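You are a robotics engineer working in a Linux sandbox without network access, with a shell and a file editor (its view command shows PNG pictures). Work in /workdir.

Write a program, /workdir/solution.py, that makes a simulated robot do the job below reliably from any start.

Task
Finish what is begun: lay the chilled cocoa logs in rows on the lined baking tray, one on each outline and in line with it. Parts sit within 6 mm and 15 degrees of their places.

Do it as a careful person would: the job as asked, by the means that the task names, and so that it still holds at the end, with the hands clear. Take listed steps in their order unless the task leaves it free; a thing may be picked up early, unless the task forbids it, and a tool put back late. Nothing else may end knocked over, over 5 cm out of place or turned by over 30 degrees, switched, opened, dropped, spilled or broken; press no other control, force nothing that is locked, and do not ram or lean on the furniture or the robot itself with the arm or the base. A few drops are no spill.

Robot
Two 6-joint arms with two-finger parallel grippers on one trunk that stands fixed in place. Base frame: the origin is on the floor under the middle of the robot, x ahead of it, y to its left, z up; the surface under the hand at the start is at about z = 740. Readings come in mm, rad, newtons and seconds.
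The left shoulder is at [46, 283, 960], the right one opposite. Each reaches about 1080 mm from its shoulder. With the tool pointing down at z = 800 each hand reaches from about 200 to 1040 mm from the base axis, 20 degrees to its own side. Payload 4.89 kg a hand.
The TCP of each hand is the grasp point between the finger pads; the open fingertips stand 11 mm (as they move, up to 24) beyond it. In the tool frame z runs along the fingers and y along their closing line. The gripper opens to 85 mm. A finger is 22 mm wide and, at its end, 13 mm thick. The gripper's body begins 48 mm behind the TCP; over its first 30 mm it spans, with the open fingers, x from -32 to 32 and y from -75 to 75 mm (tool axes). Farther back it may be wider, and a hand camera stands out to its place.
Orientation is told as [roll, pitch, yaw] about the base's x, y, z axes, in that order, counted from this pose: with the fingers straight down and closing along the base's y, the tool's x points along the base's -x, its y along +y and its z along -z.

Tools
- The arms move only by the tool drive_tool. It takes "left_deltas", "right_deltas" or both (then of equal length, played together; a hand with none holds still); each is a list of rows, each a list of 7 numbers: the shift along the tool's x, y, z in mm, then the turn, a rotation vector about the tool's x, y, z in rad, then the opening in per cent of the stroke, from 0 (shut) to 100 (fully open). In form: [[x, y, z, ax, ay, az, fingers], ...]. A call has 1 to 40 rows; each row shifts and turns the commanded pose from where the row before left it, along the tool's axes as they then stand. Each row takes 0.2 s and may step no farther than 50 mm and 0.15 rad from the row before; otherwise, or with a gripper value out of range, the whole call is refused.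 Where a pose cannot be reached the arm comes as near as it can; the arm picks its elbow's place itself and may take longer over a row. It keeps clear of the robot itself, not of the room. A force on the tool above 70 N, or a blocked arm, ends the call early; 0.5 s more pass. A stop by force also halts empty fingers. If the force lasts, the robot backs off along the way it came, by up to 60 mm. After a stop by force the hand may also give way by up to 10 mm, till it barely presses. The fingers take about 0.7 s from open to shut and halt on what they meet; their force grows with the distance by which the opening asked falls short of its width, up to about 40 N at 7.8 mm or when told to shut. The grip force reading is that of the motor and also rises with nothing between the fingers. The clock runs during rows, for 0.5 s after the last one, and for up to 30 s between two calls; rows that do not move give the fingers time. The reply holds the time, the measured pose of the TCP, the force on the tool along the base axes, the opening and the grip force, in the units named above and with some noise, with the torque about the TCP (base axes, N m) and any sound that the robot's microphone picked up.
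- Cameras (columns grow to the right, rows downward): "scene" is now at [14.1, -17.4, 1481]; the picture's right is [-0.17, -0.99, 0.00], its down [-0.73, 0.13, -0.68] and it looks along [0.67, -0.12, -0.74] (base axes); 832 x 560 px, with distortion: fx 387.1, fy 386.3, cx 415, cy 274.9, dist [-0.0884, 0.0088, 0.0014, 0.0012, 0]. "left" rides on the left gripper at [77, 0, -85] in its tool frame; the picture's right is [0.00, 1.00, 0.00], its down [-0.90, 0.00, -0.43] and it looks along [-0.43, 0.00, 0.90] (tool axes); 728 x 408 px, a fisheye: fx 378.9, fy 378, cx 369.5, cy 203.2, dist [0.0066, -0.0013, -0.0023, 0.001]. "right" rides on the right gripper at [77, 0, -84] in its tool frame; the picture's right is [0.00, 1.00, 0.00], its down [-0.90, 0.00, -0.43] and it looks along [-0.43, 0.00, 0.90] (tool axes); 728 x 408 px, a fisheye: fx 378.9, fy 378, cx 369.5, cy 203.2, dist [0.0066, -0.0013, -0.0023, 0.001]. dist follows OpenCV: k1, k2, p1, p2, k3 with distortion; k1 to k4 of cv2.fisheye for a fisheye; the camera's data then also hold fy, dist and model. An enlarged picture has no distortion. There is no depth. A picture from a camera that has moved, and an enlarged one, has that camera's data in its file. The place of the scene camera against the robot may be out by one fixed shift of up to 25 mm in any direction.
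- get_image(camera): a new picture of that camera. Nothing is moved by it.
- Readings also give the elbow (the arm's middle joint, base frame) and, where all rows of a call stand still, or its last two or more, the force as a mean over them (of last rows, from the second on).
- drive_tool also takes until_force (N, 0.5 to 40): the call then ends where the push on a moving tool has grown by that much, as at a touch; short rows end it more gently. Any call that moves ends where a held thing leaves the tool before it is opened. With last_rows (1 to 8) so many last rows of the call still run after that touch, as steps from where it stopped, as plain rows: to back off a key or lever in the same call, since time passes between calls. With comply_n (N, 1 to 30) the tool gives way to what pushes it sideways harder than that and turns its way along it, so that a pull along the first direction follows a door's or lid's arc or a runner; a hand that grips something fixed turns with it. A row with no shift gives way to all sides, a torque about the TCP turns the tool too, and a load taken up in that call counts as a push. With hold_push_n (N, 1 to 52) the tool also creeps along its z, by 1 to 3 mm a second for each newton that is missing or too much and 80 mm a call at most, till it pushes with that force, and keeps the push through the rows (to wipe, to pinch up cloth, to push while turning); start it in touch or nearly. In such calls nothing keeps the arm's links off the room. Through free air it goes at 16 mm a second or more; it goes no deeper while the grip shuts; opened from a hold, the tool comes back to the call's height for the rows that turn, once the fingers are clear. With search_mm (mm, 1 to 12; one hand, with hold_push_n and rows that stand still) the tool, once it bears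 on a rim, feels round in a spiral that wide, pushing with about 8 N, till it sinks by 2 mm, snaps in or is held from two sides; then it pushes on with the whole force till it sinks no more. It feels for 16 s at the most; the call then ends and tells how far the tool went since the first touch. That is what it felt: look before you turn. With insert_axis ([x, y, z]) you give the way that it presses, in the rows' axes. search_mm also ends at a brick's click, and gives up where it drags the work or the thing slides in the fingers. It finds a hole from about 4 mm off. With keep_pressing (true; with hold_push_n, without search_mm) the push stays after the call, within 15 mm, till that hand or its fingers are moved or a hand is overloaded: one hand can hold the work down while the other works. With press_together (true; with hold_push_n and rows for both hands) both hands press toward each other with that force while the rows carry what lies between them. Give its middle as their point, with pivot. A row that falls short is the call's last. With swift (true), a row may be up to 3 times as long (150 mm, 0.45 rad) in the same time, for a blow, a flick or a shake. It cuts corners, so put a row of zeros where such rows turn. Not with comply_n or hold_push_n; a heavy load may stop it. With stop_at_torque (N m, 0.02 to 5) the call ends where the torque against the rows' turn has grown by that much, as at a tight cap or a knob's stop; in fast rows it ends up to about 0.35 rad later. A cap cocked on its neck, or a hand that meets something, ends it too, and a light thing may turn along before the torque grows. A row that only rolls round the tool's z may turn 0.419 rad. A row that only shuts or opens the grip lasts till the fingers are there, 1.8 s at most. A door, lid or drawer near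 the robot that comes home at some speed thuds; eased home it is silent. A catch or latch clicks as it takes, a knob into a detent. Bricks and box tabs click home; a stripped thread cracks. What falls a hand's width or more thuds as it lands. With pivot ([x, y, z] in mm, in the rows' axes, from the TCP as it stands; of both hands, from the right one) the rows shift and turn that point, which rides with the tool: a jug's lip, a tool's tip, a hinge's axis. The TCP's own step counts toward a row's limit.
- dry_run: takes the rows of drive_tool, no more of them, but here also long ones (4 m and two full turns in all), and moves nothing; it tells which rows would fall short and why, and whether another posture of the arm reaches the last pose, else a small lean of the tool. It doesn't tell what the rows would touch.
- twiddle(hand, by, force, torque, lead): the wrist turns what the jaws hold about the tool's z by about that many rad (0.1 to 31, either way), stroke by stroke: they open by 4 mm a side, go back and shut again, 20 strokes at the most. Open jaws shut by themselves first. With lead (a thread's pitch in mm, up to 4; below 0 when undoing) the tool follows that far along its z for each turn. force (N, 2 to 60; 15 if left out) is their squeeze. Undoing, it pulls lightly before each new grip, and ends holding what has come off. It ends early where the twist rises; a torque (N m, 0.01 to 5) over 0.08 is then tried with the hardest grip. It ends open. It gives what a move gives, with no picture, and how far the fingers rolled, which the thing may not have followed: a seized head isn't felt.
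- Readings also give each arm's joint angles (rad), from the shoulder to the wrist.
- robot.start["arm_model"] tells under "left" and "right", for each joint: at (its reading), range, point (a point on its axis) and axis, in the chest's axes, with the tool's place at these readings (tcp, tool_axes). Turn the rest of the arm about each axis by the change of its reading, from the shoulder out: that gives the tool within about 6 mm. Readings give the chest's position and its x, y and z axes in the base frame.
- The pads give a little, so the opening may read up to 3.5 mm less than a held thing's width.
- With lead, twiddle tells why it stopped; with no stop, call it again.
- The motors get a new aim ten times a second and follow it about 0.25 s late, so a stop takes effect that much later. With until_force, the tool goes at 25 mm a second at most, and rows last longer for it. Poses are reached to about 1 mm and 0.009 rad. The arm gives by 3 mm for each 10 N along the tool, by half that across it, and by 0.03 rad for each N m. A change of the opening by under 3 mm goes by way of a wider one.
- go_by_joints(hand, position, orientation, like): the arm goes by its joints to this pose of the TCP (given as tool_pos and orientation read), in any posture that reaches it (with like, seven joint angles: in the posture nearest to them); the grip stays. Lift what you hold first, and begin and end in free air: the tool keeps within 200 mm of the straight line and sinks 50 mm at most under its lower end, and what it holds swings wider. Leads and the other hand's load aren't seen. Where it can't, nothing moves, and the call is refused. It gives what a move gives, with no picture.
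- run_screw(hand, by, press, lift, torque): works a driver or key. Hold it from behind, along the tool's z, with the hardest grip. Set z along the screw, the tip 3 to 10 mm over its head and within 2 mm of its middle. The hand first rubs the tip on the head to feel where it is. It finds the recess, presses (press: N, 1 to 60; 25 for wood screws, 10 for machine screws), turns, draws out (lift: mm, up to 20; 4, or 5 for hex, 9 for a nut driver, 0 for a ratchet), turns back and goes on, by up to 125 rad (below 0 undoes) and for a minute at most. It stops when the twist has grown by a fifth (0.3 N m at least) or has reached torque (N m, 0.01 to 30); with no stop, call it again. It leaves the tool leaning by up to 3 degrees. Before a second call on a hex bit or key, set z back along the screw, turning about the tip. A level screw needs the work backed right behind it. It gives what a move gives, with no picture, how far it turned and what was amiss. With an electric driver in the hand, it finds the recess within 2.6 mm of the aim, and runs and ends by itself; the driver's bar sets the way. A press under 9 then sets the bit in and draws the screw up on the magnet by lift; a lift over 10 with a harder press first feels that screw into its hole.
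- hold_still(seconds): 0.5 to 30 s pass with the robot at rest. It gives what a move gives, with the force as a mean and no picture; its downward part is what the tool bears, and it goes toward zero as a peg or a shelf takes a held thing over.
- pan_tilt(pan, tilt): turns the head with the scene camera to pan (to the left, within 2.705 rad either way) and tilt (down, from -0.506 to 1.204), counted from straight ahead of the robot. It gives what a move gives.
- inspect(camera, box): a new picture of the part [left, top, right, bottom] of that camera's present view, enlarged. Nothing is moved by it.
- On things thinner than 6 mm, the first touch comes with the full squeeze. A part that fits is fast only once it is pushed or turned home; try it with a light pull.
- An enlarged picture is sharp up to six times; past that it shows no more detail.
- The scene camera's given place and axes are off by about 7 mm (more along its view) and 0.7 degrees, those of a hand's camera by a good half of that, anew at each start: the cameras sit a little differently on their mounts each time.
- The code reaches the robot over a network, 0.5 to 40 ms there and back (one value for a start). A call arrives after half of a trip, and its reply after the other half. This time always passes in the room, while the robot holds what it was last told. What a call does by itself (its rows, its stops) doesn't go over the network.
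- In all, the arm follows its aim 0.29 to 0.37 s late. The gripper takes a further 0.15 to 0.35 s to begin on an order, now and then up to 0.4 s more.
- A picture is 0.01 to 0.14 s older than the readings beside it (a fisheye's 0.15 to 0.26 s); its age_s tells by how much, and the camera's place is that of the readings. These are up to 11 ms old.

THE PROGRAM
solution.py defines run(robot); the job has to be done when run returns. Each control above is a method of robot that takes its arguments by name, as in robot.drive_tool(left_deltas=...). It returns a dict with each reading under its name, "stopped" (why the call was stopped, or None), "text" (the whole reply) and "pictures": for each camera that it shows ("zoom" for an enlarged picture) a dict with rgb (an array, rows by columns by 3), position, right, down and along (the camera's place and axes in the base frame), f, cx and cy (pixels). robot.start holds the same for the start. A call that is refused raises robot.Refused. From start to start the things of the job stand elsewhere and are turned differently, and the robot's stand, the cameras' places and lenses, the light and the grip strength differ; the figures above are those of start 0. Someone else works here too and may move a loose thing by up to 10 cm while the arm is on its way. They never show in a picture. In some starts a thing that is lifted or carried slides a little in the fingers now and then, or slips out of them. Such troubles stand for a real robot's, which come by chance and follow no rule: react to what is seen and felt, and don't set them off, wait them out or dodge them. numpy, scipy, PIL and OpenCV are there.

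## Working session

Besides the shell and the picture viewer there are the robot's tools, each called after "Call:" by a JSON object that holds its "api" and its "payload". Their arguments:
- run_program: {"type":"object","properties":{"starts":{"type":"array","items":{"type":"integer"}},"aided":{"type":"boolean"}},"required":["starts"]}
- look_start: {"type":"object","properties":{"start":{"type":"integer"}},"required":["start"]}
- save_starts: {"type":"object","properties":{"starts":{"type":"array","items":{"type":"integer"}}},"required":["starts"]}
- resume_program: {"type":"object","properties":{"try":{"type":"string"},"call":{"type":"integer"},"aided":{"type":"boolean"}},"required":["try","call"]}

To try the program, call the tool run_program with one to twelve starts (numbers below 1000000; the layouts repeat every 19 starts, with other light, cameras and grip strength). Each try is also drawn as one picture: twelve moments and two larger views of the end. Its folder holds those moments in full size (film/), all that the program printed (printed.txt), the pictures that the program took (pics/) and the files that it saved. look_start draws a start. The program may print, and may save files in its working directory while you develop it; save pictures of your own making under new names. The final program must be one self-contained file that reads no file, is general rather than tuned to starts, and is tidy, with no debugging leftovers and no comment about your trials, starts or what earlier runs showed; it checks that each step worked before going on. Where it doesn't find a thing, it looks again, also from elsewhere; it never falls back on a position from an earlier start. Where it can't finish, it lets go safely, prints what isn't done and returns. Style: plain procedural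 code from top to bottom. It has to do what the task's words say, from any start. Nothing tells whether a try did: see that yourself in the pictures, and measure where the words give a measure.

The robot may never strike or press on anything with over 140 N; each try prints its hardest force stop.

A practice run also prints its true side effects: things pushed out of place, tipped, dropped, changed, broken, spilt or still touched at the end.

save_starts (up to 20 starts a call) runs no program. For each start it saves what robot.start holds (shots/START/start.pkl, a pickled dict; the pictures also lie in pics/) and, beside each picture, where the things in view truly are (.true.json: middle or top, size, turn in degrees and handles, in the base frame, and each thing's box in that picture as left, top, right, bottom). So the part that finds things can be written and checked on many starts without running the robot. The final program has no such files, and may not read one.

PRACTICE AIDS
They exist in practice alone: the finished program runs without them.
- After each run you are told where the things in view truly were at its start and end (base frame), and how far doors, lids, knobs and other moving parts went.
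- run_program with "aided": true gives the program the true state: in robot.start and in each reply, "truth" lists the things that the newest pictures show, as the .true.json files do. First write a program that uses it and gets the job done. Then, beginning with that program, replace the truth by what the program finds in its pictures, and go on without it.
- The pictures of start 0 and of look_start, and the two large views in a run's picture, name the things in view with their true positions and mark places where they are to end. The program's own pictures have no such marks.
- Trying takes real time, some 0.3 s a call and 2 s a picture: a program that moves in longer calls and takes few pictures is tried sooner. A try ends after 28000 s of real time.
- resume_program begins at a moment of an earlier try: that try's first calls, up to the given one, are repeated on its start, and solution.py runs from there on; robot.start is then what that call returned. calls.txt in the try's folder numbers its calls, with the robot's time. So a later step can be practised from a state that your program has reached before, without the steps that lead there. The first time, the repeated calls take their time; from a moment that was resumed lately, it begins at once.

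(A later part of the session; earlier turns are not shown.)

Call:
{"api": "run_program", "payload": {"starts": [19,24,25,29,32,36]}}

```text
start 19: the program ran to its end; ended at 530 s after 492 calls; force stops 0; side effects: none; picture: runs/008_start19/film.png
truly, at the start (base frame, mm): chilled cocoa log middle [529.0, 52.0, 751.0], turned -45.0 degrees; chilled cocoa log middle [554.0, 27.0, 751.0], turned -45.0 degrees; chilled cocoa log middle [580.0, 1.0, 751.0], turned -45.0 degrees; chilled cocoa log middle [605.0, -24.0, 751.0], turned -45.0 degrees; chilled cocoa log middle [631.0, -50.0, 751.0], turned -45.0 degrees; chilled cocoa log middle [656.0, -75.0, 751.0], turned -45.0 degrees; chilled cocoa log middle [682.0, -100.0, 751.0], turned -45.0 degrees; chilled cocoa log middle [492.0, 16.0, 751.0], turned -45.0 degrees; chilled cocoa log middle [518.0, -10.0, 751.0], turned -45.0 degrees; chilled cocoa log middle [543.0, -35.0, 751.0], turned -45.0 degrees; chilled cocoa log middle [569.0, -61.0, 751.0], turned -45.0 degrees; chilled cocoa log middle [594.0, -86.0, 751.0], turned -45.0 degrees; chilled cocoa log middle [619.0, -112.0, 751.0], turned -45.0 degrees; chilled cocoa log middle [645.0, -137.0, 751.0], turned -45.0 degrees; chilled cocoa log middle [455.0, -21.0, 751.0], turned -45.0 degrees; chilled cocoa log middle [481.0, -47.0, 751.0], turned -45.0 degrees
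truly, at the end (base frame, mm): chilled cocoa log middle [529.0, 52.0, 751.0], turned -45.0 degrees; chilled cocoa log middle [554.0, 27.0, 751.0], turned -45.0 degrees; chilled cocoa log middle [580.0, 1.0, 751.0], turned -45.0 degrees; chilled cocoa log middle [605.0, -24.0, 751.0], turned -45.0 degrees; chilled cocoa log middle [631.0, -49.0, 751.0], turned -45.0 degrees; chilled cocoa log middle [656.0, -75.0, 751.0], turned -45.0 degrees; chilled cocoa log middle [682.0, -100.0, 751.0], turned -45.0 degrees; chilled cocoa log middle [492.0, 16.0, 751.0], turned -45.0 degrees; chilled cocoa log middle [518.0, -10.0, 751.0], turned -45.0 degrees; chilled cocoa log middle [543.0, -35.0, 751.0], turned -45.0 degrees; chilled cocoa log middle [569.0, -61.0, 751.0], turned -45.0 degrees; chilled cocoa log middle [594.0, -86.0, 751.0], turned -45.0 degrees; chilled cocoa log middle [619.0, -112.0, 751.0], turned -45.0 degrees; chilled cocoa log middle [645.0, -137.0, 751.0], turned -45.0 degrees; chilled cocoa log middle [455.0, -21.0, 751.0], turned -45.0 degrees; chilled cocoa log middle [481.0, -47.0, 751.0], turned -45.0 degrees
Not done: the baking tray is not where it was.
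Outlines without a log (row, place): [(4, 7)]

start 24: the program ran to its end; ended at 611 s after 564 calls; force stops 0; side effects: none; picture: runs/008_start24/film.png
truly, at the start (base frame, mm): chilled cocoa log middle [564.0, 88.0, 751.0], turned -45.0 degrees; chilled cocoa log middle [590.0, 62.0, 751.0], turned -45.0 degrees; chilled cocoa log middle [615.0, 37.0, 751.0], turned -45.0 degrees; chilled cocoa log middle [641.0, 11.0, 751.0], turned -45.0 degrees; chilled cocoa log middle [666.0, -14.0, 751.0], turned -45.0 degrees; chilled cocoa log middle [692.0, -40.0, 751.0], turned -45.0 degrees; chilled cocoa log middle [717.0, -65.0, 751.0], turned -45.0 degrees; chilled cocoa log middle [528.0, 51.0, 751.0], turned -45.0 degrees; chilled cocoa log middle [553.0, 25.0, 751.0], turned -45.0 degrees; chilled cocoa log middle [578.0, 0.0, 751.0], turned -45.0 degrees; chilled cocoa log middle [604.0, -25.0, 751.0], turned -45.0 degrees; chilled cocoa log middle [629.0, -51.0, 751.0], turned -45.0 degrees; chilled cocoa log middle [655.0, -76.0, 751.0], turned -45.0 degrees; chilled cocoa log middle [680.0, -102.0, 751.0], turned -45.0 degrees; chilled cocoa log middle [491.0, 14.0, 751.0], turned -45.0 degrees; chilled cocoa log middle [516.0, -11.0, 751.0], turned -45.0 degrees
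truly, at the end (base frame, mm): chilled cocoa log middle [564.0, 88.0, 751.0], turned -45.0 degrees; chilled cocoa log middle [590.0, 62.0, 751.0], turned -45.0 degrees; chilled cocoa log middle [615.0, 37.0, 751.0], turned -45.0 degrees; chilled cocoa log middle [641.0, 11.0, 751.0], turned -45.0 degrees; chilled cocoa log middle [666.0, -14.0, 751.0], turned -45.0 degrees; chilled cocoa log middle [692.0, -40.0, 751.0], turned -45.0 degrees; chilled cocoa log middle [717.0, -65.0, 751.0], turned -45.0 degrees; chilled cocoa log middle [528.0, 51.0, 751.0], turned -45.0 degrees; chilled cocoa log middle [553.0, 25.0, 751.0], turned -45.0 degrees; chilled cocoa log middle [578.0, 0.0, 751.0], turned -45.0 degrees; chilled cocoa log middle [604.0, -25.0, 751.0], turned -45.0 degrees; chilled cocoa log middle [629.0, -51.0, 751.0], turned -45.0 degrees; chilled cocoa log middle [655.0, -76.0, 751.0], turned -45.0 degrees; chilled cocoa log middle [680.0, -102.0, 751.0], turned -45.0 degrees; chilled cocoa log middle [491.0, 14.0, 751.0], turned -45.0 degrees; chilled cocoa log middle [516.0, -11.0, 751.0], turned -45.0 degrees
Not done: the baking tray is not where it was.
Outlines without a log (row, place): [(4, 7)]

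start 25: the program ran to its end; ended at 2307 s after 1991 calls; force stops 0; side effects: none; picture: runs/008_start25/film.png
truly, at the start (base frame, mm): chilled cocoa log middle [529.0, 123.0, 751.0], turned -45.0 degrees; chilled cocoa log middle [554.0, 98.0, 751.0], turned -45.0 degrees; chilled cocoa log middle [580.0, 72.0, 751.0], turned -45.0 degrees; chilled cocoa log middle [605.0, 47.0, 751.0], turned -45.0 degrees; chilled cocoa log middle [631.0, 21.0, 751.0], turned -45.0 degrees; chilled cocoa log middle [656.0, -4.0, 751.0], turned -45.0 degrees; chilled cocoa log middle [682.0, -30.0, 751.0], turned -45.0 degrees; chilled cocoa log middle [492.0, 86.0, 751.0], turned -45.0 degrees; chilled cocoa log middle [518.0, 61.0, 751.0], turned -45.0 degrees; chilled cocoa log middle [543.0, 35.0, 751.0], turned -45.0 degrees; chilled cocoa log middle [569.0, 10.0, 751.0], turned -45.0 degrees; chilled cocoa log middle [594.0, -16.0, 751.0], turned -45.0 degrees; chilled cocoa log middle [619.0, -41.0, 751.0], turned -45.0 degrees; chilled cocoa log middle [645.0, -66.0, 751.0], turned -45.0 degrees; chilled cocoa log middle [455.0, 49.0, 751.0], turned -45.0 degrees; chilled cocoa log middle [481.0, 24.0, 751.0], turned -45.0 degrees
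truly, at the end (base frame, mm): chilled cocoa log middle [529.0, 123.0, 751.0], turned -45.0 degrees; chilled cocoa log middle [554.0, 98.0, 751.0], turned -45.0 degrees; chilled cocoa log middle [580.0, 72.0, 751.0], turned -45.0 degrees; chilled cocoa log middle [605.0, 47.0, 751.0], turned -45.0 degrees; chilled cocoa log middle [631.0, 21.0, 751.0], turned -45.0 degrees; chilled cocoa log middle [656.0, -4.0, 751.0], turned -45.0 degrees; chilled cocoa log middle [682.0, -30.0, 751.0], turned -45.0 degrees; chilled cocoa log middle [492.0, 86.0, 751.0], turned -45.0 degrees; chilled cocoa log middle [518.0, 61.0, 751.0], turned -45.0 degrees; chilled cocoa log middle [543.0, 35.0, 751.0], turned -45.0 degrees; chilled cocoa log middle [569.0, 10.0, 751.0], turned -45.0 degrees; chilled cocoa log middle [594.0, -16.0, 751.0], turned -45.0 degrees; chilled cocoa log middle [620.0, -41.0, 751.0], turned -45.0 degrees; chilled cocoa log middle [645.0, -66.0, 751.0], turned -45.0 degrees; chilled cocoa log middle [455.0, 50.0, 751.0], turned -45.0 degrees; chilled cocoa log middle [481.0, 24.0, 751.0], turned -45.0 degrees
Not done: too many attempts went wrong.
Outlines without a log (row, place): [(3, 6), (3, 7), (4, 1), (4, 2), (4, 3), (4, 4), (4, 5), (4, 6), (4, 7)]

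start 29: the program ran to its end; ended at 528 s after 599 calls; force stops 0; side effects: none; picture: runs/008_start29/film.png
truly, at the start (base frame, mm): chilled cocoa log middle [461.0, 163.0, 751.0], turned -90.0 degrees; chilled cocoa log middle [461.0, 127.0, 751.0], turned -90.0 degrees; chilled cocoa log middle [461.0, 91.0, 751.0], turned -90.0 degrees; chilled cocoa log middle [461.0, 55.0, 751.0], turned -90.0 degrees; chilled cocoa log middle [461.0, 19.0, 751.0], turned -90.0 degrees; chilled cocoa log middle [461.0, -17.0, 751.0], turned -90.0 degrees; chilled cocoa log middle [461.0, -53.0, 751.0], turned -90.0 degrees; chilled cocoa log middle [409.0, 163.0, 751.0], turned -90.0 degrees; chilled cocoa log middle [409.0, 127.0, 751.0], turned -90.0 degrees; chilled cocoa log middle [409.0, 91.0, 751.0], turned -90.0 degrees; chilled cocoa log middle [409.0, 55.0, 751.0], turned -90.0 degrees; chilled cocoa log middle [409.0, 19.0, 751.0], turned -90.0 degrees; chilled cocoa log middle [409.0, -17.0, 751.0], turned -90.0 degrees; chilled cocoa log middle [409.0, -53.0, 751.0], turned -90.0 degrees; chilled cocoa log middle [357.0, 163.0, 751.0], turned -90.0 degrees; chilled cocoa log middle [357.0, 127.0, 751.0], turned -90.0 degrees
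truly, at the end (base frame, mm): chilled cocoa log middle [461.0, 163.0, 751.0], turned -90.0 degrees; chilled cocoa log middle [461.0, 127.0, 751.0], turned -90.0 degrees; chilled cocoa log middle [461.0, 91.0, 751.0], turned -90.0 degrees; chilled cocoa log middle [461.0, 55.0, 751.0], turned -90.0 degrees; chilled cocoa log middle [461.0, 19.0, 751.0], turned -90.0 degrees; chilled cocoa log middle [461.0, -17.0, 751.0], turned -90.0 degrees; chilled cocoa log middle [461.0, -53.0, 751.0], turned -90.0 degrees; chilled cocoa log middle [409.0, 163.0, 751.0], turned -90.0 degrees; chilled cocoa log middle [409.0, 127.0, 751.0], turned -90.0 degrees; chilled cocoa log middle [409.0, 91.0, 751.0], turned -90.0 degrees; chilled cocoa log middle [409.0, 55.0, 751.0], turned -90.0 degrees; chilled cocoa log middle [409.0, 19.0, 751.0], turned -90.0 degrees; chilled cocoa log middle [409.0, -17.0, 751.0], turned -90.0 degrees; chilled cocoa log middle [409.0, -53.0, 751.0], turned -90.0 degrees; chilled cocoa log middle [357.0, 163.0, 751.0], turned -90.0 degrees; chilled cocoa log middle [357.0, 127.0, 751.0], turned -90.0 degrees
Not done: no more logs were found that could be picked up.
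Outlines without a log (row, place): [(4, 5), (4, 6), (4, 7)]

start 32: the program ran to its end; ended at 496 s after 377 calls; force stops 0; side effects: none; picture: runs/008_start32/film.png
truly, at the start (base frame, mm): chilled cocoa log middle [529.0, 52.0, 751.0], turned -45.0 degrees; chilled cocoa log middle [554.0, 27.0, 751.0], turned -45.0 degrees; chilled cocoa log middle [580.0, 1.0, 751.0], turned -45.0 degrees; chilled cocoa log middle [605.0, -24.0, 751.0], turned -45.0 degrees; chilled cocoa log middle [631.0, -50.0, 751.0], turned -45.0 degrees; chilled cocoa log middle [656.0, -75.0, 751.0], turned -45.0 degrees; chilled cocoa log middle [682.0, -100.0, 751.0], turned -45.0 degrees; chilled cocoa log middle [492.0, 16.0, 751.0], turned -45.0 degrees; chilled cocoa log middle [518.0, -10.0, 751.0], turned -45.0 degrees; chilled cocoa log middle [543.0, -35.0, 751.0], turned -45.0 degrees; chilled cocoa log middle [569.0, -61.0, 751.0], turned -45.0 degrees; chilled cocoa log middle [594.0, -86.0, 751.0], turned -45.0 degrees; chilled cocoa log middle [619.0, -112.0, 751.0], turned -45.0 degrees; chilled cocoa log middle [645.0, -137.0, 751.0], turned -45.0 degrees; chilled cocoa log middle [455.0, -21.0, 751.0], turned -45.0 degrees; chilled cocoa log middle [481.0, -47.0, 751.0], turned -45.0 degrees
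truly, at the end (base frame, mm): chilled cocoa log middle [529.0, 52.0, 751.0], turned -45.0 degrees; chilled cocoa log middle [554.0, 27.0, 751.0], turned -45.0 degrees; chilled cocoa log middle [580.0, 1.0, 751.0], turned -45.0 degrees; chilled cocoa log middle [605.0, -24.0, 751.0], turned -45.0 degrees; chilled cocoa log middle [631.0, -49.0, 751.0], turned -45.0 degrees; chilled cocoa log middle [656.0, -75.0, 751.0], turned -45.0 degrees; chilled cocoa log middle [682.0, -100.0, 751.0], turned -45.0 degrees; chilled cocoa log middle [492.0, 16.0, 751.0], turned -45.0 degrees; chilled cocoa log middle [518.0, -10.0, 751.0], turned -45.0 degrees; chilled cocoa log middle [543.0, -35.0, 751.0], turned -45.0 degrees; chilled cocoa log middle [569.0, -61.0, 751.0], turned -45.0 degrees; chilled cocoa log middle [594.0, -86.0, 751.0], turned -45.0 degrees; chilled cocoa log middle [619.0, -112.0, 751.0], turned -45.0 degrees; chilled cocoa log middle [645.0, -137.0, 751.0], turned -45.0 degrees; chilled cocoa log middle [455.0, -21.0, 751.0], turned -45.0 degrees; chilled cocoa log middle [481.0, -47.0, 751.0], turned -45.0 degrees
Done: every outline has its log.

start 36: the program ran to its end; ended at 1460 s after 1215 calls; force stops 0; side effects: none; picture: runs/008_start36/film.png
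truly, at the start (base frame, mm): chilled cocoa log middle [458.0, 194.0, 751.0], turned -45.0 degrees; chilled cocoa log middle [484.0, 168.0, 751.0], turned -45.0 degrees; chilled cocoa log middle [509.0, 143.0, 751.0], turned -45.0 degrees; chilled cocoa log middle [535.0, 117.0, 751.0], turned -45.0 degrees; chilled cocoa log middle [560.0, 92.0, 751.0], turned -45.0 degrees; chilled cocoa log middle [585.0, 66.0, 751.0], turned -45.0 degrees; chilled cocoa log middle [611.0, 41.0, 751.0], turned -45.0 degrees; chilled cocoa log middle [421.0, 157.0, 751.0], turned -45.0 degrees; chilled cocoa log middle [447.0, 132.0, 751.0], turned -45.0 degrees; chilled cocoa log middle [472.0, 106.0, 751.0], turned -45.0 degrees; chilled cocoa log middle [498.0, 81.0, 751.0], turned -45.0 degrees; chilled cocoa log middle [523.0, 55.0, 751.0], turned -45.0 degrees; chilled cocoa log middle [549.0, 30.0, 751.0], turned -45.0 degrees; chilled cocoa log middle [574.0, 4.0, 751.0], turned -45.0 degrees; chilled cocoa log middle [385.0, 120.0, 751.0], turned -45.0 degrees; chilled cocoa log middle [410.0, 95.0, 751.0], turned -45.0 degrees
truly, at the end (base frame, mm): chilled cocoa log middle [458.0, 194.0, 751.0], turned -45.0 degrees; chilled cocoa log middle [484.0, 168.0, 751.0], turned -45.0 degrees; chilled cocoa log middle [509.0, 143.0, 751.0], turned -45.0 degrees; chilled cocoa log middle [535.0, 117.0, 751.0], turned -45.0 degrees; chilled cocoa log middle [562.0, 93.0, 751.0], turned -44.0 degrees; chilled cocoa log middle [586.0, 66.0, 751.0], turned -45.0 degrees; chilled cocoa log middle [611.0, 41.0, 751.0], turned -45.0 degrees; chilled cocoa log middle [421.0, 157.0, 751.0], turned -45.0 degrees; chilled cocoa log middle [447.0, 132.0, 751.0], turned -45.0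 degrees; chilled cocoa log middle [472.0, 106.0, 751.0], turned -45.0 degrees; chilled cocoa log middle [498.0, 81.0, 751.0], turned -45.0 degrees; chilled cocoa log middle [523.0, 55.0, 751.0], turned -45.0 degrees; chilled cocoa log middle [549.0, 30.0, 751.0], turned -45.0 degrees; chilled cocoa log middle [574.0, 4.0, 751.0], turned -45.0 degrees; chilled cocoa log middle [385.0, 120.0, 751.0], turned -45.0 degrees; chilled cocoa log middle [410.0, 95.0, 751.0], turned -45.0 degrees
Not done: too many attempts went wrong.
Outlines without a log (row, place): [(3, 4), (3, 5), (4, 4), (4, 5)]
```

```bash
cd /workdir; for s in 19 24 29 32; do echo == $s; cut -c1-230 runs/008_start$s/log.txt | awk 'NR<=70'; done
```

```text
== 19
[27s]   touch (empty) above goal by 11.2
[28s] calibrated [ 1.9 -3.1  1.9] [-0.01, -0.15, 0.06] [550.3 -78. ] 315.11 table 740.19
[46s]   !! drive short None goal [ 905.4 -587.6 1100.2] at [ 889.7 -516.  1098.2] w 84.5
[61s] survey pic 10 logs 29 open 12 sheet [284.4  14.7] [(386, 225), (321, 207), (485, 35), (473, 116), (52, 181), (25, -160), (441, -101), (230, -144), (234, -60), (311, 46), (233, 8), (327, 142), (133, 124)]
[67s] pick [131.6 124.7] pic 11 None held 59.9 0.1
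[82s] pick [  24.2 -159.5] pic 12 cost 1.1 shift -2 w 16 play 4 tip 1.6 firm True yaw -0.41 held 15.9 11.1
[96s]     -> slot 16 off [-1.2  0.9] 2.2deg pic 14 logs 28 open 11
[108s] pick [ 50.9 180.6] pic 15 cost 0.0 shift 0 w 16 play 5 tip 2.5 firm True yaw -0.04 held 16.1 11.8
[123s]     -> slot 17 off [-0.5  1. ] -0.2deg pic 17 logs 28 open 10
[138s] pick [232.6   8.2] pic 18 cost 0.0 shift 0 w 16 play 5 tip 1.9 firm True yaw 2.36 held 16.0 11.9
[152s]     -> slot 18 off [-0.3  0.7] -0.0deg pic 20 logs 28 open 9
[166s] pick [233.6 -60.4] pic 21 cost 0.0 shift 0 w 16 play 5 tip 1.7 firm True yaw 2.27 held 15.8 12.1
[181s]     -> slot 19 off [-0.6  0.5] -0.4deg pic 23 logs 28 open 8
[193s] pick [ 229.4 -144.4] pic 24 cost 5.6 shift -4 w 32 play 5 tip 2.1 firm False yaw 0.82 held 32.7 14.2
[203s]   put aside at [242.5 -79.2]
[205s]     -> seen pic 25 logs 28 open 8
[217s] pick [242.1 -76.4] pic 26 cost 0.0 shift 0 w 16 play 5 tip 1.5 firm True yaw 2.05 held 16.1 10.9
[230s]     -> slot 20 off [-0.3 -0.1] 0.3deg pic 28 logs 28 open 7
[245s] pick [311.3  45.7] pic 29 cost 0.0 shift 0 w 16 play 5 tip 2.6 firm True yaw 0.06 held 16.2 11.9
[258s]     -> slot 21 off [-0.2  2.1] -0.4deg pic 31 logs 28 open 6
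[272s]   !! drive short stopped in row 3 (right hand): the held thing left the tool; the commanded pose is now the measured one goal [ 882.4 -207.8  812.2] at [ 883.  -209.5  784.3] w 27.3
[274s]     -> seen pic 33 logs 28 open 6
[274s] pick [326.1 142.3] pic 33 None held 27.5 0.0
[287s] pick [320.2 206.7] pic 34 cost 0.0 shift 0 w 16 play 5 tip 2.3 firm True yaw 0.71 held 15.9 11.7
[302s]     -> slot 22 off [-2.6 -1.3] 8.8deg pic 36 logs 28 open 5
[316s] pick [ 440.  -101.2] pic 37 cost 0.0 shift 0 w 16 play 5 tip 1.5 firm True yaw 1.07 held 16.0 12.0
[329s]     -> slot 23 off [-0.4 -0. ] -0.4deg pic 39 logs 28 open 4
  unreachable [ 983.6 -191.5  766.3] -0.01
  unreachable [ 983.6 -191.5  766.2] 2.78
  unreachable [ 983.6 -191.5  765.5] 1.56
  unreachable [ 983.6 -191.5  765.5] -1.58
  unreachable [ 983.6 -191.5  765.6] 1.03
  unreachable [ 983.6 -191.5  766. ] 0.51
  unreachable [ 983.6 -191.5  765.6] 2.08
  unreachable [ 983.6 -191.5  766. ] -0.54
  unreachable [ 983.6 -191.5  765.6] -1.06
  unreachable [ 983.6 -191.5  765.6] -2.11
  unreachable [ 983.6 -191.5  766. ] -2.63
  unreachable [ 983.6 -191.5  766.3] -0.01
[334s]   !! drive short None goal [ 993.6 -191.6  850.2] at [ 946.5 -184.5  850.4] w 60.4
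  unreachable [ 982.7 -191.7  766.2] 2.79
  unreachable [ 982.7 -191.7  765.5] 1.57
  unreachable [ 982.7 -191.7  765.5] -1.57
  unreachable [ 982.7 -191.7  766. ] 0.53
  unreachable [ 982.7 -191.7  766. ] -0.52
  unreachable [ 982.7 -191.7  765.6] 1.05
  unreachable [ 982.7 -191.7  765.6] -1.05
  unreachable [ 982.7 -191.7  765.6] 2.1
  unreachable [ 982.7 -191.7  765.6] -2.09
  unreachable [ 982.7 -191.7  766. ] -2.62
  unreachable [ 982.7 -191.7  766.3] 0.0
  unreachable [ 982.7 -191.7  766.2] 2.79
[334s] pick [386.9 225.2] pic 40 None held 60.4 0.2
[350s] pick [484.3  35.1] pic 41 cost 0.0 shift 0 w 16 play 5 tip 1.7 firm True yaw 0.54 held 16.2 12.1
[364s]     -> slot 24 off [-0.6  0.4] -0.3deg pic 43 logs 28 open 4
[377s] pick [-34.3 -78.4] pic 44 cost 2.8 shift -4 w 16 play 3 tip 1.3 firm True yaw 0.60 held 16.2 12.3
[387s]     -> slot 23 off [ 0.1 -1.3] -0.3deg pic 46 logs 28 open 4
[390s] pick [-70.4 -78.9] pic 47 None held 60.5 0.1
[405s] pick [-34.4 -79.2] pic 48 cost 3.2 shift -6 w 16 play 3 tip 1.7 firm True yaw 0.59 held 15.9 12.2
[417s]     -> slot 23 off [-0.9 -0.5] -0.7deg pic 50 logs 28 open 3
[432s] pick [473. 116.] pic 51 cost 0.0 shift 0 w 16 play 5 tip 1.7 firm True yaw -0.18 held 15.8 12.0
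[446s]     -> slot 25 off [-0.7  1. ] 0.5deg pic 53 logs 28 open 2
[460s] pick [329.2 140.4] pic 54 cost 5.0 shift 0 w 16 play 5 tip 9.1 firm False yaw 1.82 held 13.2 4.5
[466s]   put aside at [326.7 111.1]
[468s]     -> seen pic 55 logs 28 open 2
[481s] pick [323.1 106.7] pic 56 cost 0.0 shift 0 w 16 play 5 tip 1.8 firm True yaw 1.83 held 16.1 11.7
[494s]     -> slot 26 off [-0.4  0. ] 0.2deg pic 58 logs 28 open 1
  unreachable [ 982.7 -191.7  765.5] 1.57
  unreachable [ 982.7 -191.7  765.5] -1.57
  unreachable [ 982.7 -191.7  765.6] 1.05
== 24
[27s]   touch (empty) above goal by 14.4
[29s] calibrated [-1.3  0.2  0.6] [-0.03, -0.27, -0.41] [586.5 -44. ] 315.24 table 740.19
[37s]   !! drive short None goal [ 649.6  201.4 1100.2] at [ 641.1  178.1 1099.7] w 85.4
  sheet share 0.93 moved [-6.4 -1.3] pic 6
[50s]   !! drive short None goal [ 927.4 -351.6 1100.2] at [ 890.8 -348.3 1099.7] w 85.4
[50s] survey pic 7 logs 28 open 12 sheet [289.4   8.6] [(96, 196), (-21, 181), (274, -171), (257, -115), (252, 22), (171, 176), (452, -123), (427, -48), (443, 18), (325, 22), (301, 100), (324, 195)]
[67s] pick [-21.5 180.8] pic 8 cost 0.0 shift 0 w 16 play 5 tip 1.4 firm True yaw -1.53 held 16.0 19.9
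[81s]     -> slot 16 off [0.5 0.9] -0.6deg pic 10 logs 28 open 11
[96s] pick [ 95.6 196. ] pic 11 cost 0.0 shift 0 w 16 play 5 tip 2.3 firm True yaw -0.42 held 15.9 20.1
[108s]     -> slot 17 off [1.  0.6] 0.7deg pic 13 logs 28 open 10
[121s] pick [251.3  22.1] pic 14 cost 0.0 shift 0 w 16 play 5 tip 2.6 firm True yaw 0.55 held 16.1 21.5
[132s]     -> slot 18 off [0.2 0.2] 0.2deg pic 16 logs 28 open 9
[144s] pick [ 256.8 -115.1] pic 17 cost 0.1 shift 2 w 16 play 5 tip 2.7 firm True yaw 0.77 held 16.0 21.5
[156s]     -> slot 19 off [ 0.5 -0.6] -0.2deg pic 19 logs 28 open 10
[158s] pick [  3.3 -26.1] pic 20 None held 59.9 0.1
  sheet share 0.94 moved [ 2.7 -1.4] pic 21
[171s] pick [170.6 175.5] pic 21 cost 0.0 shift 0 w 16 play 5 tip 2.1 firm True yaw -0.90 held 15.7 21.7
[183s]     -> slot 20 off [-1.1  1.6] 0.2deg pic 23 logs 27 open 12
[189s] pick [108.4  25.4] pic 24 None held 60.3 0.1
[192s] pick [ 0.4 24.7] pic 25 None held 60.3 0.0
[208s] pick [300.7  99.4] pic 26 cost 0.0 shift 0 w 16 play 5 tip 2.4 firm True yaw -0.56 held 16.2 22.2
[226s]   put aside at [-108.   169.4]
[228s]     -> seen pic 28 logs 27 open 8
[240s] pick [-106.7  168.6] pic 29 cost 0.0 shift 0 w 16 play 5 tip 2.1 firm True yaw 0.78 held 16.0 22.4
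[258s]   put aside at [-107.   168.4]
[260s]     -> seen pic 31 logs 27 open 8
[272s] pick [-106.8  167.5] pic 32 cost 0.0 shift 0 w 16 play 5 tip 2.1 firm True yaw 0.78 held 16.1 20.8
[287s]   put aside at [-107.   167.4]
[289s]     -> seen pic 34 logs 27 open 9
[291s] pick [-70.8  81.7] pic 35 None held 60.0 0.0
[306s] pick [-107.2  166.9] pic 36 cost 0.0 shift 0 w 16 play 5 tip 1.8 firm True yaw 0.78 held 16.0 22.7
[316s]     -> slot 21 off [ 1.2 -0.3] -1.9deg pic 38 logs 28 open 6
[328s] pick [ 274.3 -171.1] pic 39 cost 0.0 shift 0 w 16 play 5 tip 2.3 firm True yaw 1.87 held 15.8 20.8
[341s]     -> slot 22 off [1.7 0.3] -1.4deg pic 41 logs 28 open 5
[354s] pick [325.   22.9] pic 42 cost 0.0 shift 0 w 16 play 5 tip 2.6 firm True yaw 1.77 held 15.9 20.0
[369s]     -> slot 23 off [ 0.3 -0.5] 0.6deg pic 44 logs 28 open 4
  unreachable [ 954.1 -133.6  766.3] -0.45
  unreachable [ 954.1 -133.6  766.3] 2.69
  unreachable [ 954.1 -133.6  765.5] 1.12
  unreachable [ 954.1 -133.6  765.5] -2.02
  unreachable [ 954.1 -133.6  765.6] 0.6
  unreachable [ 954.1 -133.6  766. ] 0.07
  unreachable [ 954.1 -133.6  765.6] 1.64
  unreachable [ 954.1 -133.6  766. ] 2.17
  unreachable [ 954.1 -133.6  766. ] -0.97
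  unreachable [ 954.1 -133.6  765.6] -1.5
  unreachable [ 954.1 -133.6  765.6] -2.55
  unreachable [ 954.1 -133.6  766.3] -0.45
[373s]   !! drive short None goal [ 963.1 -138.   850.2] at [ 930.2 -133.   850. ] w 60.1
  unreachable [ 956.2 -133.   766.3] 2.71
  unreachable [ 956.2 -133.   765.5] 1.14
  unreachable [ 956.2 -133.   765.5] -2.0
  unreachable [ 956.2 -133.   766. ] 0.1
  unreachable [ 956.2 -133.   766. ] -0.95
  unreachable [ 956.2 -133.   765.6] 0.62
  unreachable [ 956.2 -133.   765.6] -1.47
  unreachable [ 956.2 -133.   765.6] 1.67
  unreachable [ 956.2 -133.   765.6] -2.52
  unreachable [ 956.2 -133.   766. ] 2.19
  unreachable [ 956.2 -133.   766.3] -0.43
  unreachable [ 956.2 -133.   766.3] 2.71
[373s] pick [324.4 195. ] pic 45 None held 60.1 0.1
[389s] pick [427.4 -48.8] pic 46 cost 0.0 shift 0 w 16 play 5 tip 1.6 firm True yaw -1.04 held 15.9 20.0
[403s]     -> slot 24 off [-0.5  1.3] 0.3deg pic 48 logs 28 open 5
[406s] pick [-33.7 -24.6] pic 49 None held 60.1 0.2
[412s] pick [-106.8   24.9] pic 50 None held 60.1 0.2
[414s] pick [-35.7  25.3] pic 51 None held 60.1 0.1
[417s] pick [-147.  -78.] pic 52 None held 60.1 0.0
[432s] pick [442.6  17.8] pic 53 cost 0.0 shift 0 w 16 play 5 tip 1.9 firm True yaw 1.16 held 16.0 20.3
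[453s]   put aside at [-128.8  169.2]
== 29
  low liner share 0.38 pic 2
  low liner share 0.32 pic 3
[28s]   touch (empty) above goal by 11.9
[29s] calibrated [-3.7  4.7  6.6] [0.13, -0.06, 0.07] [382.2  55.2] 270.14 table 740.19
[38s]   !! drive short None goal [ 680.9  179.9 1100.2] at [ 651.2  170.  1097.3] w 85.3
  sheet share 1.0 moved [-3.5  2. ] pic 6
[50s] survey pic 7 logs 28 open 12 sheet [290.   10.1] [(84, 240), (442, -111), (422, -55), (403, -172), (-14, -167), (483, 62), (372, 228), (316, 224), (315, 116), (244, 73), (211, 131), (147, 183)]
  unreachable [214.6  69.4 766.3] -1.18
  unreachable [214.6  69.4 766.3] 1.96
[66s] pick [ -14.4 -167.4] pic 8 cost 4.0 shift 0 w 32 play 5 tip 1.7 firm False yaw 0.35 held 32.1 15.1
[75s]   put aside at [247.2 -76. ]
[77s]     -> seen pic 9 logs 28 open 12
[91s] pick [147.  183.2] pic 10 cost 0.0 shift 0 w 16 play 5 tip 2.5 firm True yaw 1.34 held 16.1 18.9
[103s]     -> slot 16 off [ 0.3 -0.9] -1.0deg pic 12 logs 28 open 11
[115s] pick [246.2 -77.8] pic 13 cost 0.0 shift 0 w 16 play 5 tip 2.1 firm True yaw -1.23 held 15.9 18.9
[128s]     -> slot 17 off [-0.2 -1.7] -0.8deg pic 15 logs 28 open 10
[141s] pick [243.1  72.6] pic 16 cost 0.0 shift 0 w 16 play 5 tip 1.6 firm True yaw 1.04 held 15.7 18.6
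[154s]     -> slot 18 off [0.  1.5] -1.4deg pic 18 logs 28 open 9
[166s]   !! drive short stopped in row 3 (right hand): the held thing left the tool; the commanded pose is now the measured one goal [ 513.  -155.   812.2] at [ 511.3 -156.2  789.8] w 27.1
[167s]     -> seen pic 20 logs 28 open 9
[167s] pick [209.9 130.6] pic 20 None held 27.1 0.1
[180s] pick [ 82.9 239.4] pic 21 cost 0.3 shift 4 w 16 play 5 tip 3.6 firm True yaw -1.97 held 16.1 19.0
[193s]     -> slot 19 off [ 0.1 -0.6] -0.5deg pic 23 logs 28 open 8
[207s] pick [313.9 116.6] pic 24 cost 0.0 shift 0 w 16 play 5 tip 1.5 firm True yaw -0.20 held 16.4 18.7
[220s]     -> slot 20 off [-1.5  0.8] 0.2deg pic 26 logs 28 open 7
  unreachable [ 211.1 -348.1  766.3] -1.43
  unreachable [ 211.1 -348.1  766.3] 1.71
  unreachable [ 211.1 -348.1  765.5] 0.14
  unreachable [ 211.1 -348.1  765.5] -3.0
  unreachable [ 211.1 -348.1  765.6] -0.39
  unreachable [ 211.1 -348.1  765.6] 0.66
  unreachable [ 211.1 -348.1  766. ] -0.91
  unreachable [ 211.1 -348.1  766. ] 1.19
  unreachable [ 211.1 -348.1  766. ] -1.96
  unreachable [ 211.1 -348.1  766. ] 2.23
  unreachable [ 211.1 -348.1  765.6] -2.48
  unreachable [ 211.1 -348.1  766.3] -1.43
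[224s]   !! drive short None goal [ 212.5 -358.   850.2] at [ 246.8 -286.2  852.7] w 60.2
[224s] pick [ 402.9 -171.3] pic 27 None held 60.2 0.1
[238s] pick [315.  224.4] pic 28 cost 0.0 shift 0 w 16 play 5 tip 1.5 firm True yaw 0.36 held 16.1 19.0
[253s]     -> slot 21 off [-0.5 -0.4] -0.8deg pic 30 logs 28 open 6
  unreachable [ 328.  -366.6  766.3] 1.46
  unreachable [ 328.  -366.6  766.3] -1.69
  unreachable [ 328.  -366.6  766. ] 0.93
  unreachable [ 328.  -366.6  766. ] -1.16
  unreachable [ 328.  -366.6  766. ] 1.98
  unreachable [ 328.  -366.6  766. ] -2.21
  unreachable [ 328.  -366.6  766.3] 1.46
  unreachable [ 328.  -366.6  766.3] -1.69
  unreachable [ 331.2 -369.   765.6] -0.64
  unreachable [ 328.  -366.6  766. ] 0.93
  unreachable [ 328.  -366.6  766. ] -1.16
  unreachable [ 328.  -366.6  766. ] 1.98
  unreachable [ 324.1 -368.5  765.6] 0.44
  unreachable [ 324.1 -368.5  765.6] -2.7
  unreachable [ 327.7 -366.8  766. ] -2.18
  unreachable [ 327.7 -366.8  766.3] 1.49
  unreachable [ 327.7 -366.8  766.3] -1.66
  unreachable [ 331.  -369.1  765.6] -0.61
  unreachable [ 324.1 -368.5  765.6] 0.44
  unreachable [ 324.1 -368.5  765.6] -2.7
  unreachable [ 327.7 -366.8  766. ] 0.96
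  unreachable [ 327.7 -366.8  766. ] 2.01
  unreachable [ 327.7 -366.8  766. ] -1.13
  unreachable [ 327.7 -366.8  766. ] -2.18
[258s] pick [421.8 -55.1] pic 31 None held 59.7 0.1
  unreachable [ 271.3 -387.1  766.3] -0.19
  unreachable [ 271.3 -387.1  766.3] -3.15
  unreachable [ 271.3 -387.1  765.5] 1.38
  unreachable [ 271.3 -387.1  765.5] -1.76
== 32
  low liner share 0.32 pic 2
[29s]   touch (empty) above goal by 12.3
[31s] calibrated [ 3.3 -3.2  5.3] [-0.42, 0.06, -0.19] [549.6 -78.3] 315.08 table 739.99
[51s]   !! drive short None goal [ 905.4 -587.5 1100. ] at [ 889.8 -504.2 1100.6] w 84.9
[65s] survey pic 10 logs 29 open 12 sheet [289.5  10. ] [(293, 197), (241, 192), (451, 20), (418, 140), (97, 158), (-40, 191), (421, -134), (447, -75), (346, -105), (215, -117), (179, -46), (241, 33), (133, 121)]
[70s] pick [131.8 121.2] pic 11 None held 60.3 0.0
[84s] pick [178.2 -45.6] pic 12 cost 5.1 shift -6 w 32 play 5 tip 1.5 firm False yaw -0.80 held 32.7 15.8
[92s]   put aside at [238.  -45.7]
[94s]     -> seen pic 13 logs 29 open 12
[97s] pick [ 135.3 -120.9] pic 14 None held 60.3 0.1
[112s] pick [-39.7 191.2] pic 15 cost 0.0 shift 0 w 16 play 5 tip 1.9 firm True yaw -2.24 held 16.0 16.3
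[125s]     -> slot 16 off [-0.9 -0.2] -0.6deg pic 17 logs 28 open 15
[132s] pick [-106.   24.] pic 18 None held 60.1 0.0
[134s] pick [-34.3  25.9] pic 19 None held 60.3 0.0
[149s] pick [ 97.  157.4] pic 20 cost 1.8 shift 6 w 16 play 4 tip 1.3 firm True yaw -0.33 held 15.9 16.7
[162s]     -> slot 17 off [-0.6  0.5] -0.8deg pic 22 logs 28 open 10
[177s] pick [ 214.9 -117.5] pic 23 cost 5.0 shift 0 w 16 play 5 tip 8.8 firm False yaw 1.53 held 13.8 9.0
[184s]   put aside at [290.5 -82.8]
[186s]     -> seen pic 24 logs 28 open 10
[200s] pick [243.4 -46.7] pic 25 cost 0.0 shift 0 w 16 play 5 tip 1.9 firm True yaw 0.66 held 16.1 16.2
[212s]     -> slot 18 off [-0.7 -0.7] -0.4deg pic 27 logs 28 open 9
[224s] pick [241.7  32.2] pic 28 cost 0.0 shift 0 w 16 play 5 tip 2.0 firm True yaw -0.25 held 16.1 15.7
[237s]     -> slot 19 off [-0.4  0.5] -0.2deg pic 30 logs 28 open 8
[252s] pick [292.6 -82.1] pic 31 cost 0.0 shift 0 w 16 play 5 tip 1.5 firm True yaw 1.52 held 16.0 16.2
[264s]     -> slot 20 off [-0.4 -0.2] -0.5deg pic 33 logs 28 open 8
[267s] pick [ 38.8 -25.9] pic 34 None held 60.0 0.0
[270s] pick [  1.  -25.4] pic 35 None held 60.0 0.1
[286s] pick [240.8 192.3] pic 36 cost 0.0 shift 0 w 16 play 5 tip 1.9 firm True yaw 2.04 held 16.0 15.8
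[300s]     -> slot 21 off [-1.  -0.2] -1.5deg pic 38 logs 28 open 6
[315s] pick [ 346.6 -105.9] pic 39 cost 0.1 shift 2 w 16 play 5 tip 1.6 firm True yaw 0.42 held 16.3 16.5
[330s]     -> slot 22 off [-0.8 -0.4] -0.8deg pic 41 logs 28 open 5
[344s] pick [291.4 197.3] pic 42 cost 0.0 shift 0 w 16 play 5 tip 2.2 firm True yaw 0.01 held 15.9 16.1
[357s]     -> slot 23 off [-1.5  1.8] 0.4deg pic 44 logs 28 open 5
[359s] pick [-70.5 -79.1] pic 45 None held 60.2 0.1
[375s] pick [ 421.5 -134.2] pic 46 cost 0.1 shift -2 w 16 play 5 tip 2.7 firm True yaw 1.39 held 15.9 16.3
[388s]     -> slot 24 off [-1.2 -1. ] 0.7deg pic 48 logs 28 open 3
[403s] pick [446.6 -75.2] pic 49 cost 0.0 shift 0 w 16 play 5 tip 1.5 firm True yaw 2.21 held 16.0 16.1
[418s]     -> slot 25 off [-0.8 -0.4] -0.3deg pic 51 logs 28 open 2
[431s] pick [450.6  19.7] pic 52 cost 0.0 shift 0 w 16 play 5 tip 2.0 firm True yaw 1.94 held 15.7 16.5
[446s]     -> slot 26 off [ 0.  -0.9] 0.2deg pic 54 logs 28 open 1
[462s] pick [417.8 139.3] pic 55 cost 1.7 shift 8 w 18 play 5 tip 1.3 firm True yaw 0.17 held 16.0 9.6
[475s]     -> slot 27 off [-1.1 -1.2] -0.9deg pic 57 logs 28 open 1
[478s] pick [ 73.1 -77.7] pic 58 None held 60.2 0.0
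[482s] pick [  1.6 -26.8] pic 59 None held 60.2 0.0
[486s] pick [-70.4 -75.5] pic 60 None held 60.2 0.0
[489s] pick [-109.2  -26.2] pic 61 None held 60.2 0.1
END [496s] open [] logs 28 worst 2.4 3.9 real 798 pics 62
```

```bash
cd /workdir; for s in 19 24; do echo == $s; grep -v unreach runs/008_start$s/log.txt | tail -14| cut -c1-200; done;  for s in 25 36; do echo == $s; grep -v unreach runs/008_start$s/log.txt | head -50 | cut -c1-200; done
```

```text
== 19
[506s] pick [387.  224.4] pic 61 None held 60.4 0.1
[509s]   !! drive short None goal [ 519.6 -108.6 1100.2] at [ 947.7 -190.   871.2] w 85.3
  low liner share 0.0 pic 62
[510s]   !! drive short None goal [540.2 -87.9 992.2] at [ 946.1 -189.8  881.2] w 85.3
  low liner share 0.0 pic 63
  low liner share 0.0 pic 63
[517s]   !! drive short None goal [ 580.6 -108.4 1100.2] at [ 944.6 -191.   891.2] w 85.3
  low liner share 0.0 pic 64
  low liner share 0.0 pic 64
[523s]   !! drive short None goal [ 519.4  -47.6 1100.2] at [ 943.5 -190.7  903.8] w 85.3
  low liner share 0.0 pic 65
  low liner share 0.0 pic 65
[530s]   !! drive short None goal [ 943.5 -190.7 1100.2] at [ 942.  -191.7  904. ] w 85.3
END [530s] open [27] logs 27 worst 2.2 8.9 real 882 pics 65
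== 24
[587s] pick [325.7 197.3] pic 73 None held 60.0 0.1
[590s]   !! drive short None goal [ 555.3  -74.6 1100.2] at [ 930.5 -135.3  869.8] w 85.2
  low liner share 0.0 pic 74
[591s]   !! drive short None goal [575.8 -53.9 992.2] at [ 929.5 -136.1  880.4] w 85.2
  low liner share 0.18 pic 75
  low liner share 0.0 pic 75
[598s]   !! drive short None goal [ 616.3  -74.3 1100.2] at [ 928.  -135.8  891.4] w 85.2
  low liner share 0.05 pic 76
  low liner share 0.0 pic 76
[604s]   !! drive short None goal [ 555.   -13.6 1100.2] at [ 926.6 -136.7  901.8] w 85.2
  low liner share 0.16 pic 77
  low liner share 0.0 pic 77
[611s]   !! drive short None goal [ 926.6 -136.7 1100.2] at [ 925.7 -137.2  902.4] w 85.2
END [611s] open [27] logs 27 worst 2.6 8.8 real 1084 pics 77
== 25
[28s]   touch (empty) above goal by 18.2
[29s] calibrated [-2.1  1.8 -3.1] [0.39, 0.02, -0.29] [550.8  -8.8] 315.11 table 740.18
[38s]   !! drive short None goal [ 613.5  233.4 1100.2] at [ 604.1  213.7 1097.8] w 84.8
[53s]   !! drive short None goal [ 919.4 -523.5 1100.2] at [ 894.2 -432.7 1099.1] w 84.8
[62s] survey pic 10 logs 28 open 12 sheet [290.2   9.3] [(-52, 212), (93, 209), (337, 216), (425, 148), (438, -48), (434, -4), (251, -162), (326, -78), (234, -61), (275, 132), (173, 78), (169, 185)]
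[80s] pick [173.4  78.4] pic 11 cost 4.1 shift -2 w 32 play 5 tip 2.0 firm False yaw -0.69 held 32.1 17.2
[89s]   put aside at [240.4  82. ]
[91s]     -> seen pic 12 logs 28 open 12
[104s] pick [-52.1 211.6] pic 13 cost 0.0 shift 0 w 16 play 5 tip 2.4 firm True yaw 0.73 held 15.7 20.1
[117s]     -> slot 16 off [0.2 0.1] -0.3deg pic 15 logs 28 open 11
[131s] pick [234.3 -60.9] pic 16 cost 0.0 shift 0 w 16 play 5 tip 2.1 firm True yaw 0.35 held 15.8 20.2
[145s]     -> slot 17 off [0.5 0. ] -0.3deg pic 18 logs 28 open 10
[158s] pick [241.7  81.1] pic 19 cost 0.0 shift 0 w 16 play 5 tip 2.1 firm True yaw 0.89 held 16.0 16.9
[170s]     -> slot 18 off [0.5 0.4] -0.4deg pic 21 logs 28 open 9
[184s] pick [ 251.  -162.1] pic 22 cost 1.1 shift -6 w 18 play 5 tip 1.8 firm True yaw 0.09 held 16.5 9.3
[198s]     -> slot 18 off [0.6 0.5] -0.4deg pic 24 logs 27 open 9
[211s] pick [169.3 185.8] pic 25 cost 0.0 shift 0 w 16 play 5 tip 2.0 firm True yaw 0.44 held 15.9 19.9
[230s]   put aside at [244.7 -22.2]
[232s]     -> seen pic 27 logs 27 open 9
[244s] pick [243.6 -23. ] pic 28 cost 0.0 shift 0 w 16 play 5 tip 1.8 firm True yaw 0.78 held 16.1 16.9
[262s]   put aside at [244.  -22.1]
[264s]     -> seen pic 30 logs 27 open 9
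[275s] pick [243.3 -24.2] pic 31 cost 0.0 shift 0 w 16 play 5 tip 1.7 firm True yaw 0.78 held 16.1 16.6
[292s]   put aside at [245.4 -21.6]
[294s]     -> seen pic 33 logs 27 open 9
[306s] pick [244.2 -23.6] pic 34 cost 0.0 shift 0 w 16 play 5 tip 2.1 firm True yaw 0.78 held 15.8 16.5
[322s]   put aside at [245.1 -21.7]
[324s]     -> seen pic 36 logs 27 open 9
[338s] pick [244.1 -23.3] pic 37 cost 0.0 shift 0 w 16 play 5 tip 1.5 firm True yaw 0.78 held 15.9 15.7
[355s]   put aside at [245.4 -22.2]
[358s]     -> seen pic 39 logs 27 open 9
[370s] pick [243.4 -24. ] pic 40 cost 0.0 shift 0 w 16 play 5 tip 1.5 firm True yaw 0.78 held 16.0 16.4
[388s]   put aside at [244.7 -21.9]
[390s]     -> seen pic 42 logs 27 open 9
[402s] pick [243.8 -22.8] pic 43 cost 0.0 shift 0 w 16 play 5 tip 2.0 firm True yaw 0.78 held 15.8 17.0
[418s]   put aside at [244.2 -22.1]
[420s]     -> seen pic 45 logs 27 open 9
[431s] pick [242.6 -24.7] pic 46 cost 0.0 shift 0 w 16 play 5 tip 1.9 firm True yaw 0.78 held 15.8 17.0
[449s]   put aside at [247.  -23.2]
[451s]     -> seen pic 48 logs 27 open 9
[464s] pick [244.3 -25.6] pic 49 cost 0.0 shift 0 w 16 play 5 tip 2.1 firm True yaw 0.78 held 16.0 16.4
[482s]   put aside at [246.3 -24.8]
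[484s]     -> seen pic 51 logs 27 open 9
[496s] pick [244.3 -26.2] pic 52 cost 0.0 shift 0 w 16 play 5 tip 1.7 firm True yaw 0.79 held 16.2 16.5
[514s]   put aside at [246.4 -24.6]
[516s]     -> seen pic 54 logs 27 open 9
[530s] pick [243.5 -26.3] pic 55 cost 0.0 shift 0 w 16 play 5 tip 2.1 firm True yaw 0.78 held 15.8 19.8
[547s]   put aside at [247.3 -25.1]
[549s]     -> seen pic 57 logs 27 open 9
[562s] pick [244.4 -26.6] pic 58 cost 0.0 shift 0 w 16 play 5 tip 2.6 firm True yaw 0.78 held 15.8 17.3
== 36
[27s]   touch (empty) above goal by 13.3
[28s] calibrated [ 0.5 -1.5  1.3] [-0.28, -0.12, 0.19] [479.3  61.7] 314.98 table 740.29
[53s]   !! drive short None goal [ 531.5  295.5 1100.3] at [ 548.   257.  1099.2] w 85.3
[57s] survey pic 9 logs 28 open 12 sheet [290.4  10.2] [(242, -159), (176, -170), (173, 47), (253, 207), (463, -65), (305, -106), (410, 97), (250, -62), (52, 206), (-59, 191), (125, -159), (-118, 124)
[63s] pick [-118.2  124.3] pic 10 None held 60.0 0.0
[68s] pick [-146.6   20.7] pic 11 None held 60.0 0.1
[70s] pick [-74.4 -24.1] pic 12 None held 60.0 0.0
[85s] pick [ 125.  -159.7] pic 13 cost 1.0 shift 0 w 16 play 4 tip 2.1 firm True yaw -0.70 held 16.1 17.0
[98s]     -> slot 16 off [-0.2 -0.9] -0.7deg pic 15 logs 28 open 11
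[111s] pick [172.7  46.8] pic 16 cost 4.0 shift 0 w 32 play 5 tip 2.4 firm False yaw -0.86 held 31.7 14.2
[118s]   put aside at [246.   52.3]
[120s]     -> seen pic 17 logs 28 open 12
[123s] pick [110.1  78.3] pic 18 None held 60.4 0.0
[137s] pick [-58.8 190.3] pic 19 cost 0.0 shift 0 w 16 play 5 tip 2.3 firm True yaw -0.30 held 16.0 16.9
[150s]     -> slot 17 off [ 0.1 -0.7] -1.0deg pic 21 logs 28 open 10
[164s] pick [ 175.8 -169.5] pic 22 cost 0.0 shift 0 w 16 play 5 tip 2.0 firm True yaw -0.78 held 15.9 16.4
[176s]     -> slot 18 off [ 0.1 -0.1] -0.6deg pic 24 logs 28 open 9
[190s] pick [249.7 -62.2] pic 25 cost 0.0 shift 0 w 16 play 5 tip 2.7 firm True yaw 0.31 held 16.0 16.9
[202s]     -> slot 19 off [ 1.9 -1.1] -12.4deg pic 27 logs 28 open 9
[213s] pick [ 74.  -27.4] pic 28 cost 1.0 shift 0 w 16 play 4 tip 1.4 firm True yaw 0.61 held 16.0 16.2
[223s]     -> slot 19 off [-0.7 -0.5] -0.1deg pic 30 logs 28 open 8
[238s] pick [244.3  48.6] pic 31 cost 0.0 shift 0 w 16 play 5 tip 2.7 firm True yaw 0.68 held 16.2 16.6
[248s]     -> slot 20 off [-0.1  0.5] -0.7deg pic 33 logs 28 open 7
[263s] pick [ 52.3 205.8] pic 34 cost 0.0 shift 0 w 16 play 5 tip 2.4 firm True yaw -0.58 held 16.1 17.1
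[275s]     -> slot 21 off [ 0.2 -1.3] -0.9deg pic 36 logs 28 open 6
[289s] pick [ 242.1 -158.7] pic 37 cost 4.0 shift 0 w 32 play 5 tip 2.1 firm False yaw 0.93 held 32.0 14.2
[298s]   put aside at [254.1 -73.2]
[300s]     -> seen pic 38 logs 28 open 6
[315s] pick [252.1 -77.2] pic 39 cost 0.0 shift 0 w 16 play 5 tip 2.2 firm True yaw 2.51 held 16.1 16.9
[330s]     -> slot 22 off [ 0.7 -1.2] -1.9deg pic 41 logs 28 open 5
[344s] pick [ 303.8 -106.2] pic 42 cost 4.0 shift 0 w 32 play 5 tip 2.0 firm False yaw 0.77 held 31.9 13.9
[351s]   put aside at [314.6 -77.2]
[353s]     -> seen pic 43 logs 29 open 5
[365s] pick [312.6 -81.1] pic 44 cost 0.0 shift 0 w 16 play 5 tip 1.5 firm True yaw -0.82 held 16.1 17.0
[378s]     -> slot 23 off [-0.3 -1.8] -0.9deg pic 46 logs 29 open 4
[391s] pick [ 357.4 -174.3] pic 47 cost 0.0 shift 0 w 16 play 5 tip 2.4 firm True yaw -0.59 held 16.0 16.8
[404s]     -> slot 24 off [-0.1 -0.8] -0.9deg pic 49 logs 29 open 3
[416s] pick [253.2 207.1] pic 50 cost 0.0 shift 0 w 16 play 5 tip 2.6 firm True yaw -0.12 held 16.1 16.5
[429s]     -> slot 25 off [-2.6 -1.2] 9.1deg pic 52 logs 29 open 3
[432s] pick [ 33.5 -79.5] pic 53 None held 60.8 0.1
[444s] pick [410.   96.8] pic 54 cost 0.4 shift -2 w 18 play 5 tip 2.3 firm True yaw 2.18 held 15.8 8.6
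[456s]     -> slot 26 off [-0.2  0.6] -0.2deg pic 56 logs 29 open 1
[470s] pick [463.  -65.3] pic 57 cost 0.0 shift 0 w 16 play 5 tip 2.0 firm True yaw 0.91 held 16.0 16.6
[484s]     -> slot 27 off [ 0.6 -0.4] -0.5deg pic 59 logs 29 open 0
[492s] pick [ 70.1 -24. ] pic 61 None held 60.2 0.1
[496s] pick [ -1.1 -26.3] pic 62 None held 60.2 0.0
[499s] pick [-36.9 -81.5] pic 63 None held 60.2 0.0
[502s] pick [ 69.5 -75.8] pic 64 None held 60.2 0.1
[506s] pick [ 45.2 123.3] pic 65 None held 60.2 0.1
[509s] pick [ 70.  -25.7] pic 66 None held 60.2 0.0
```

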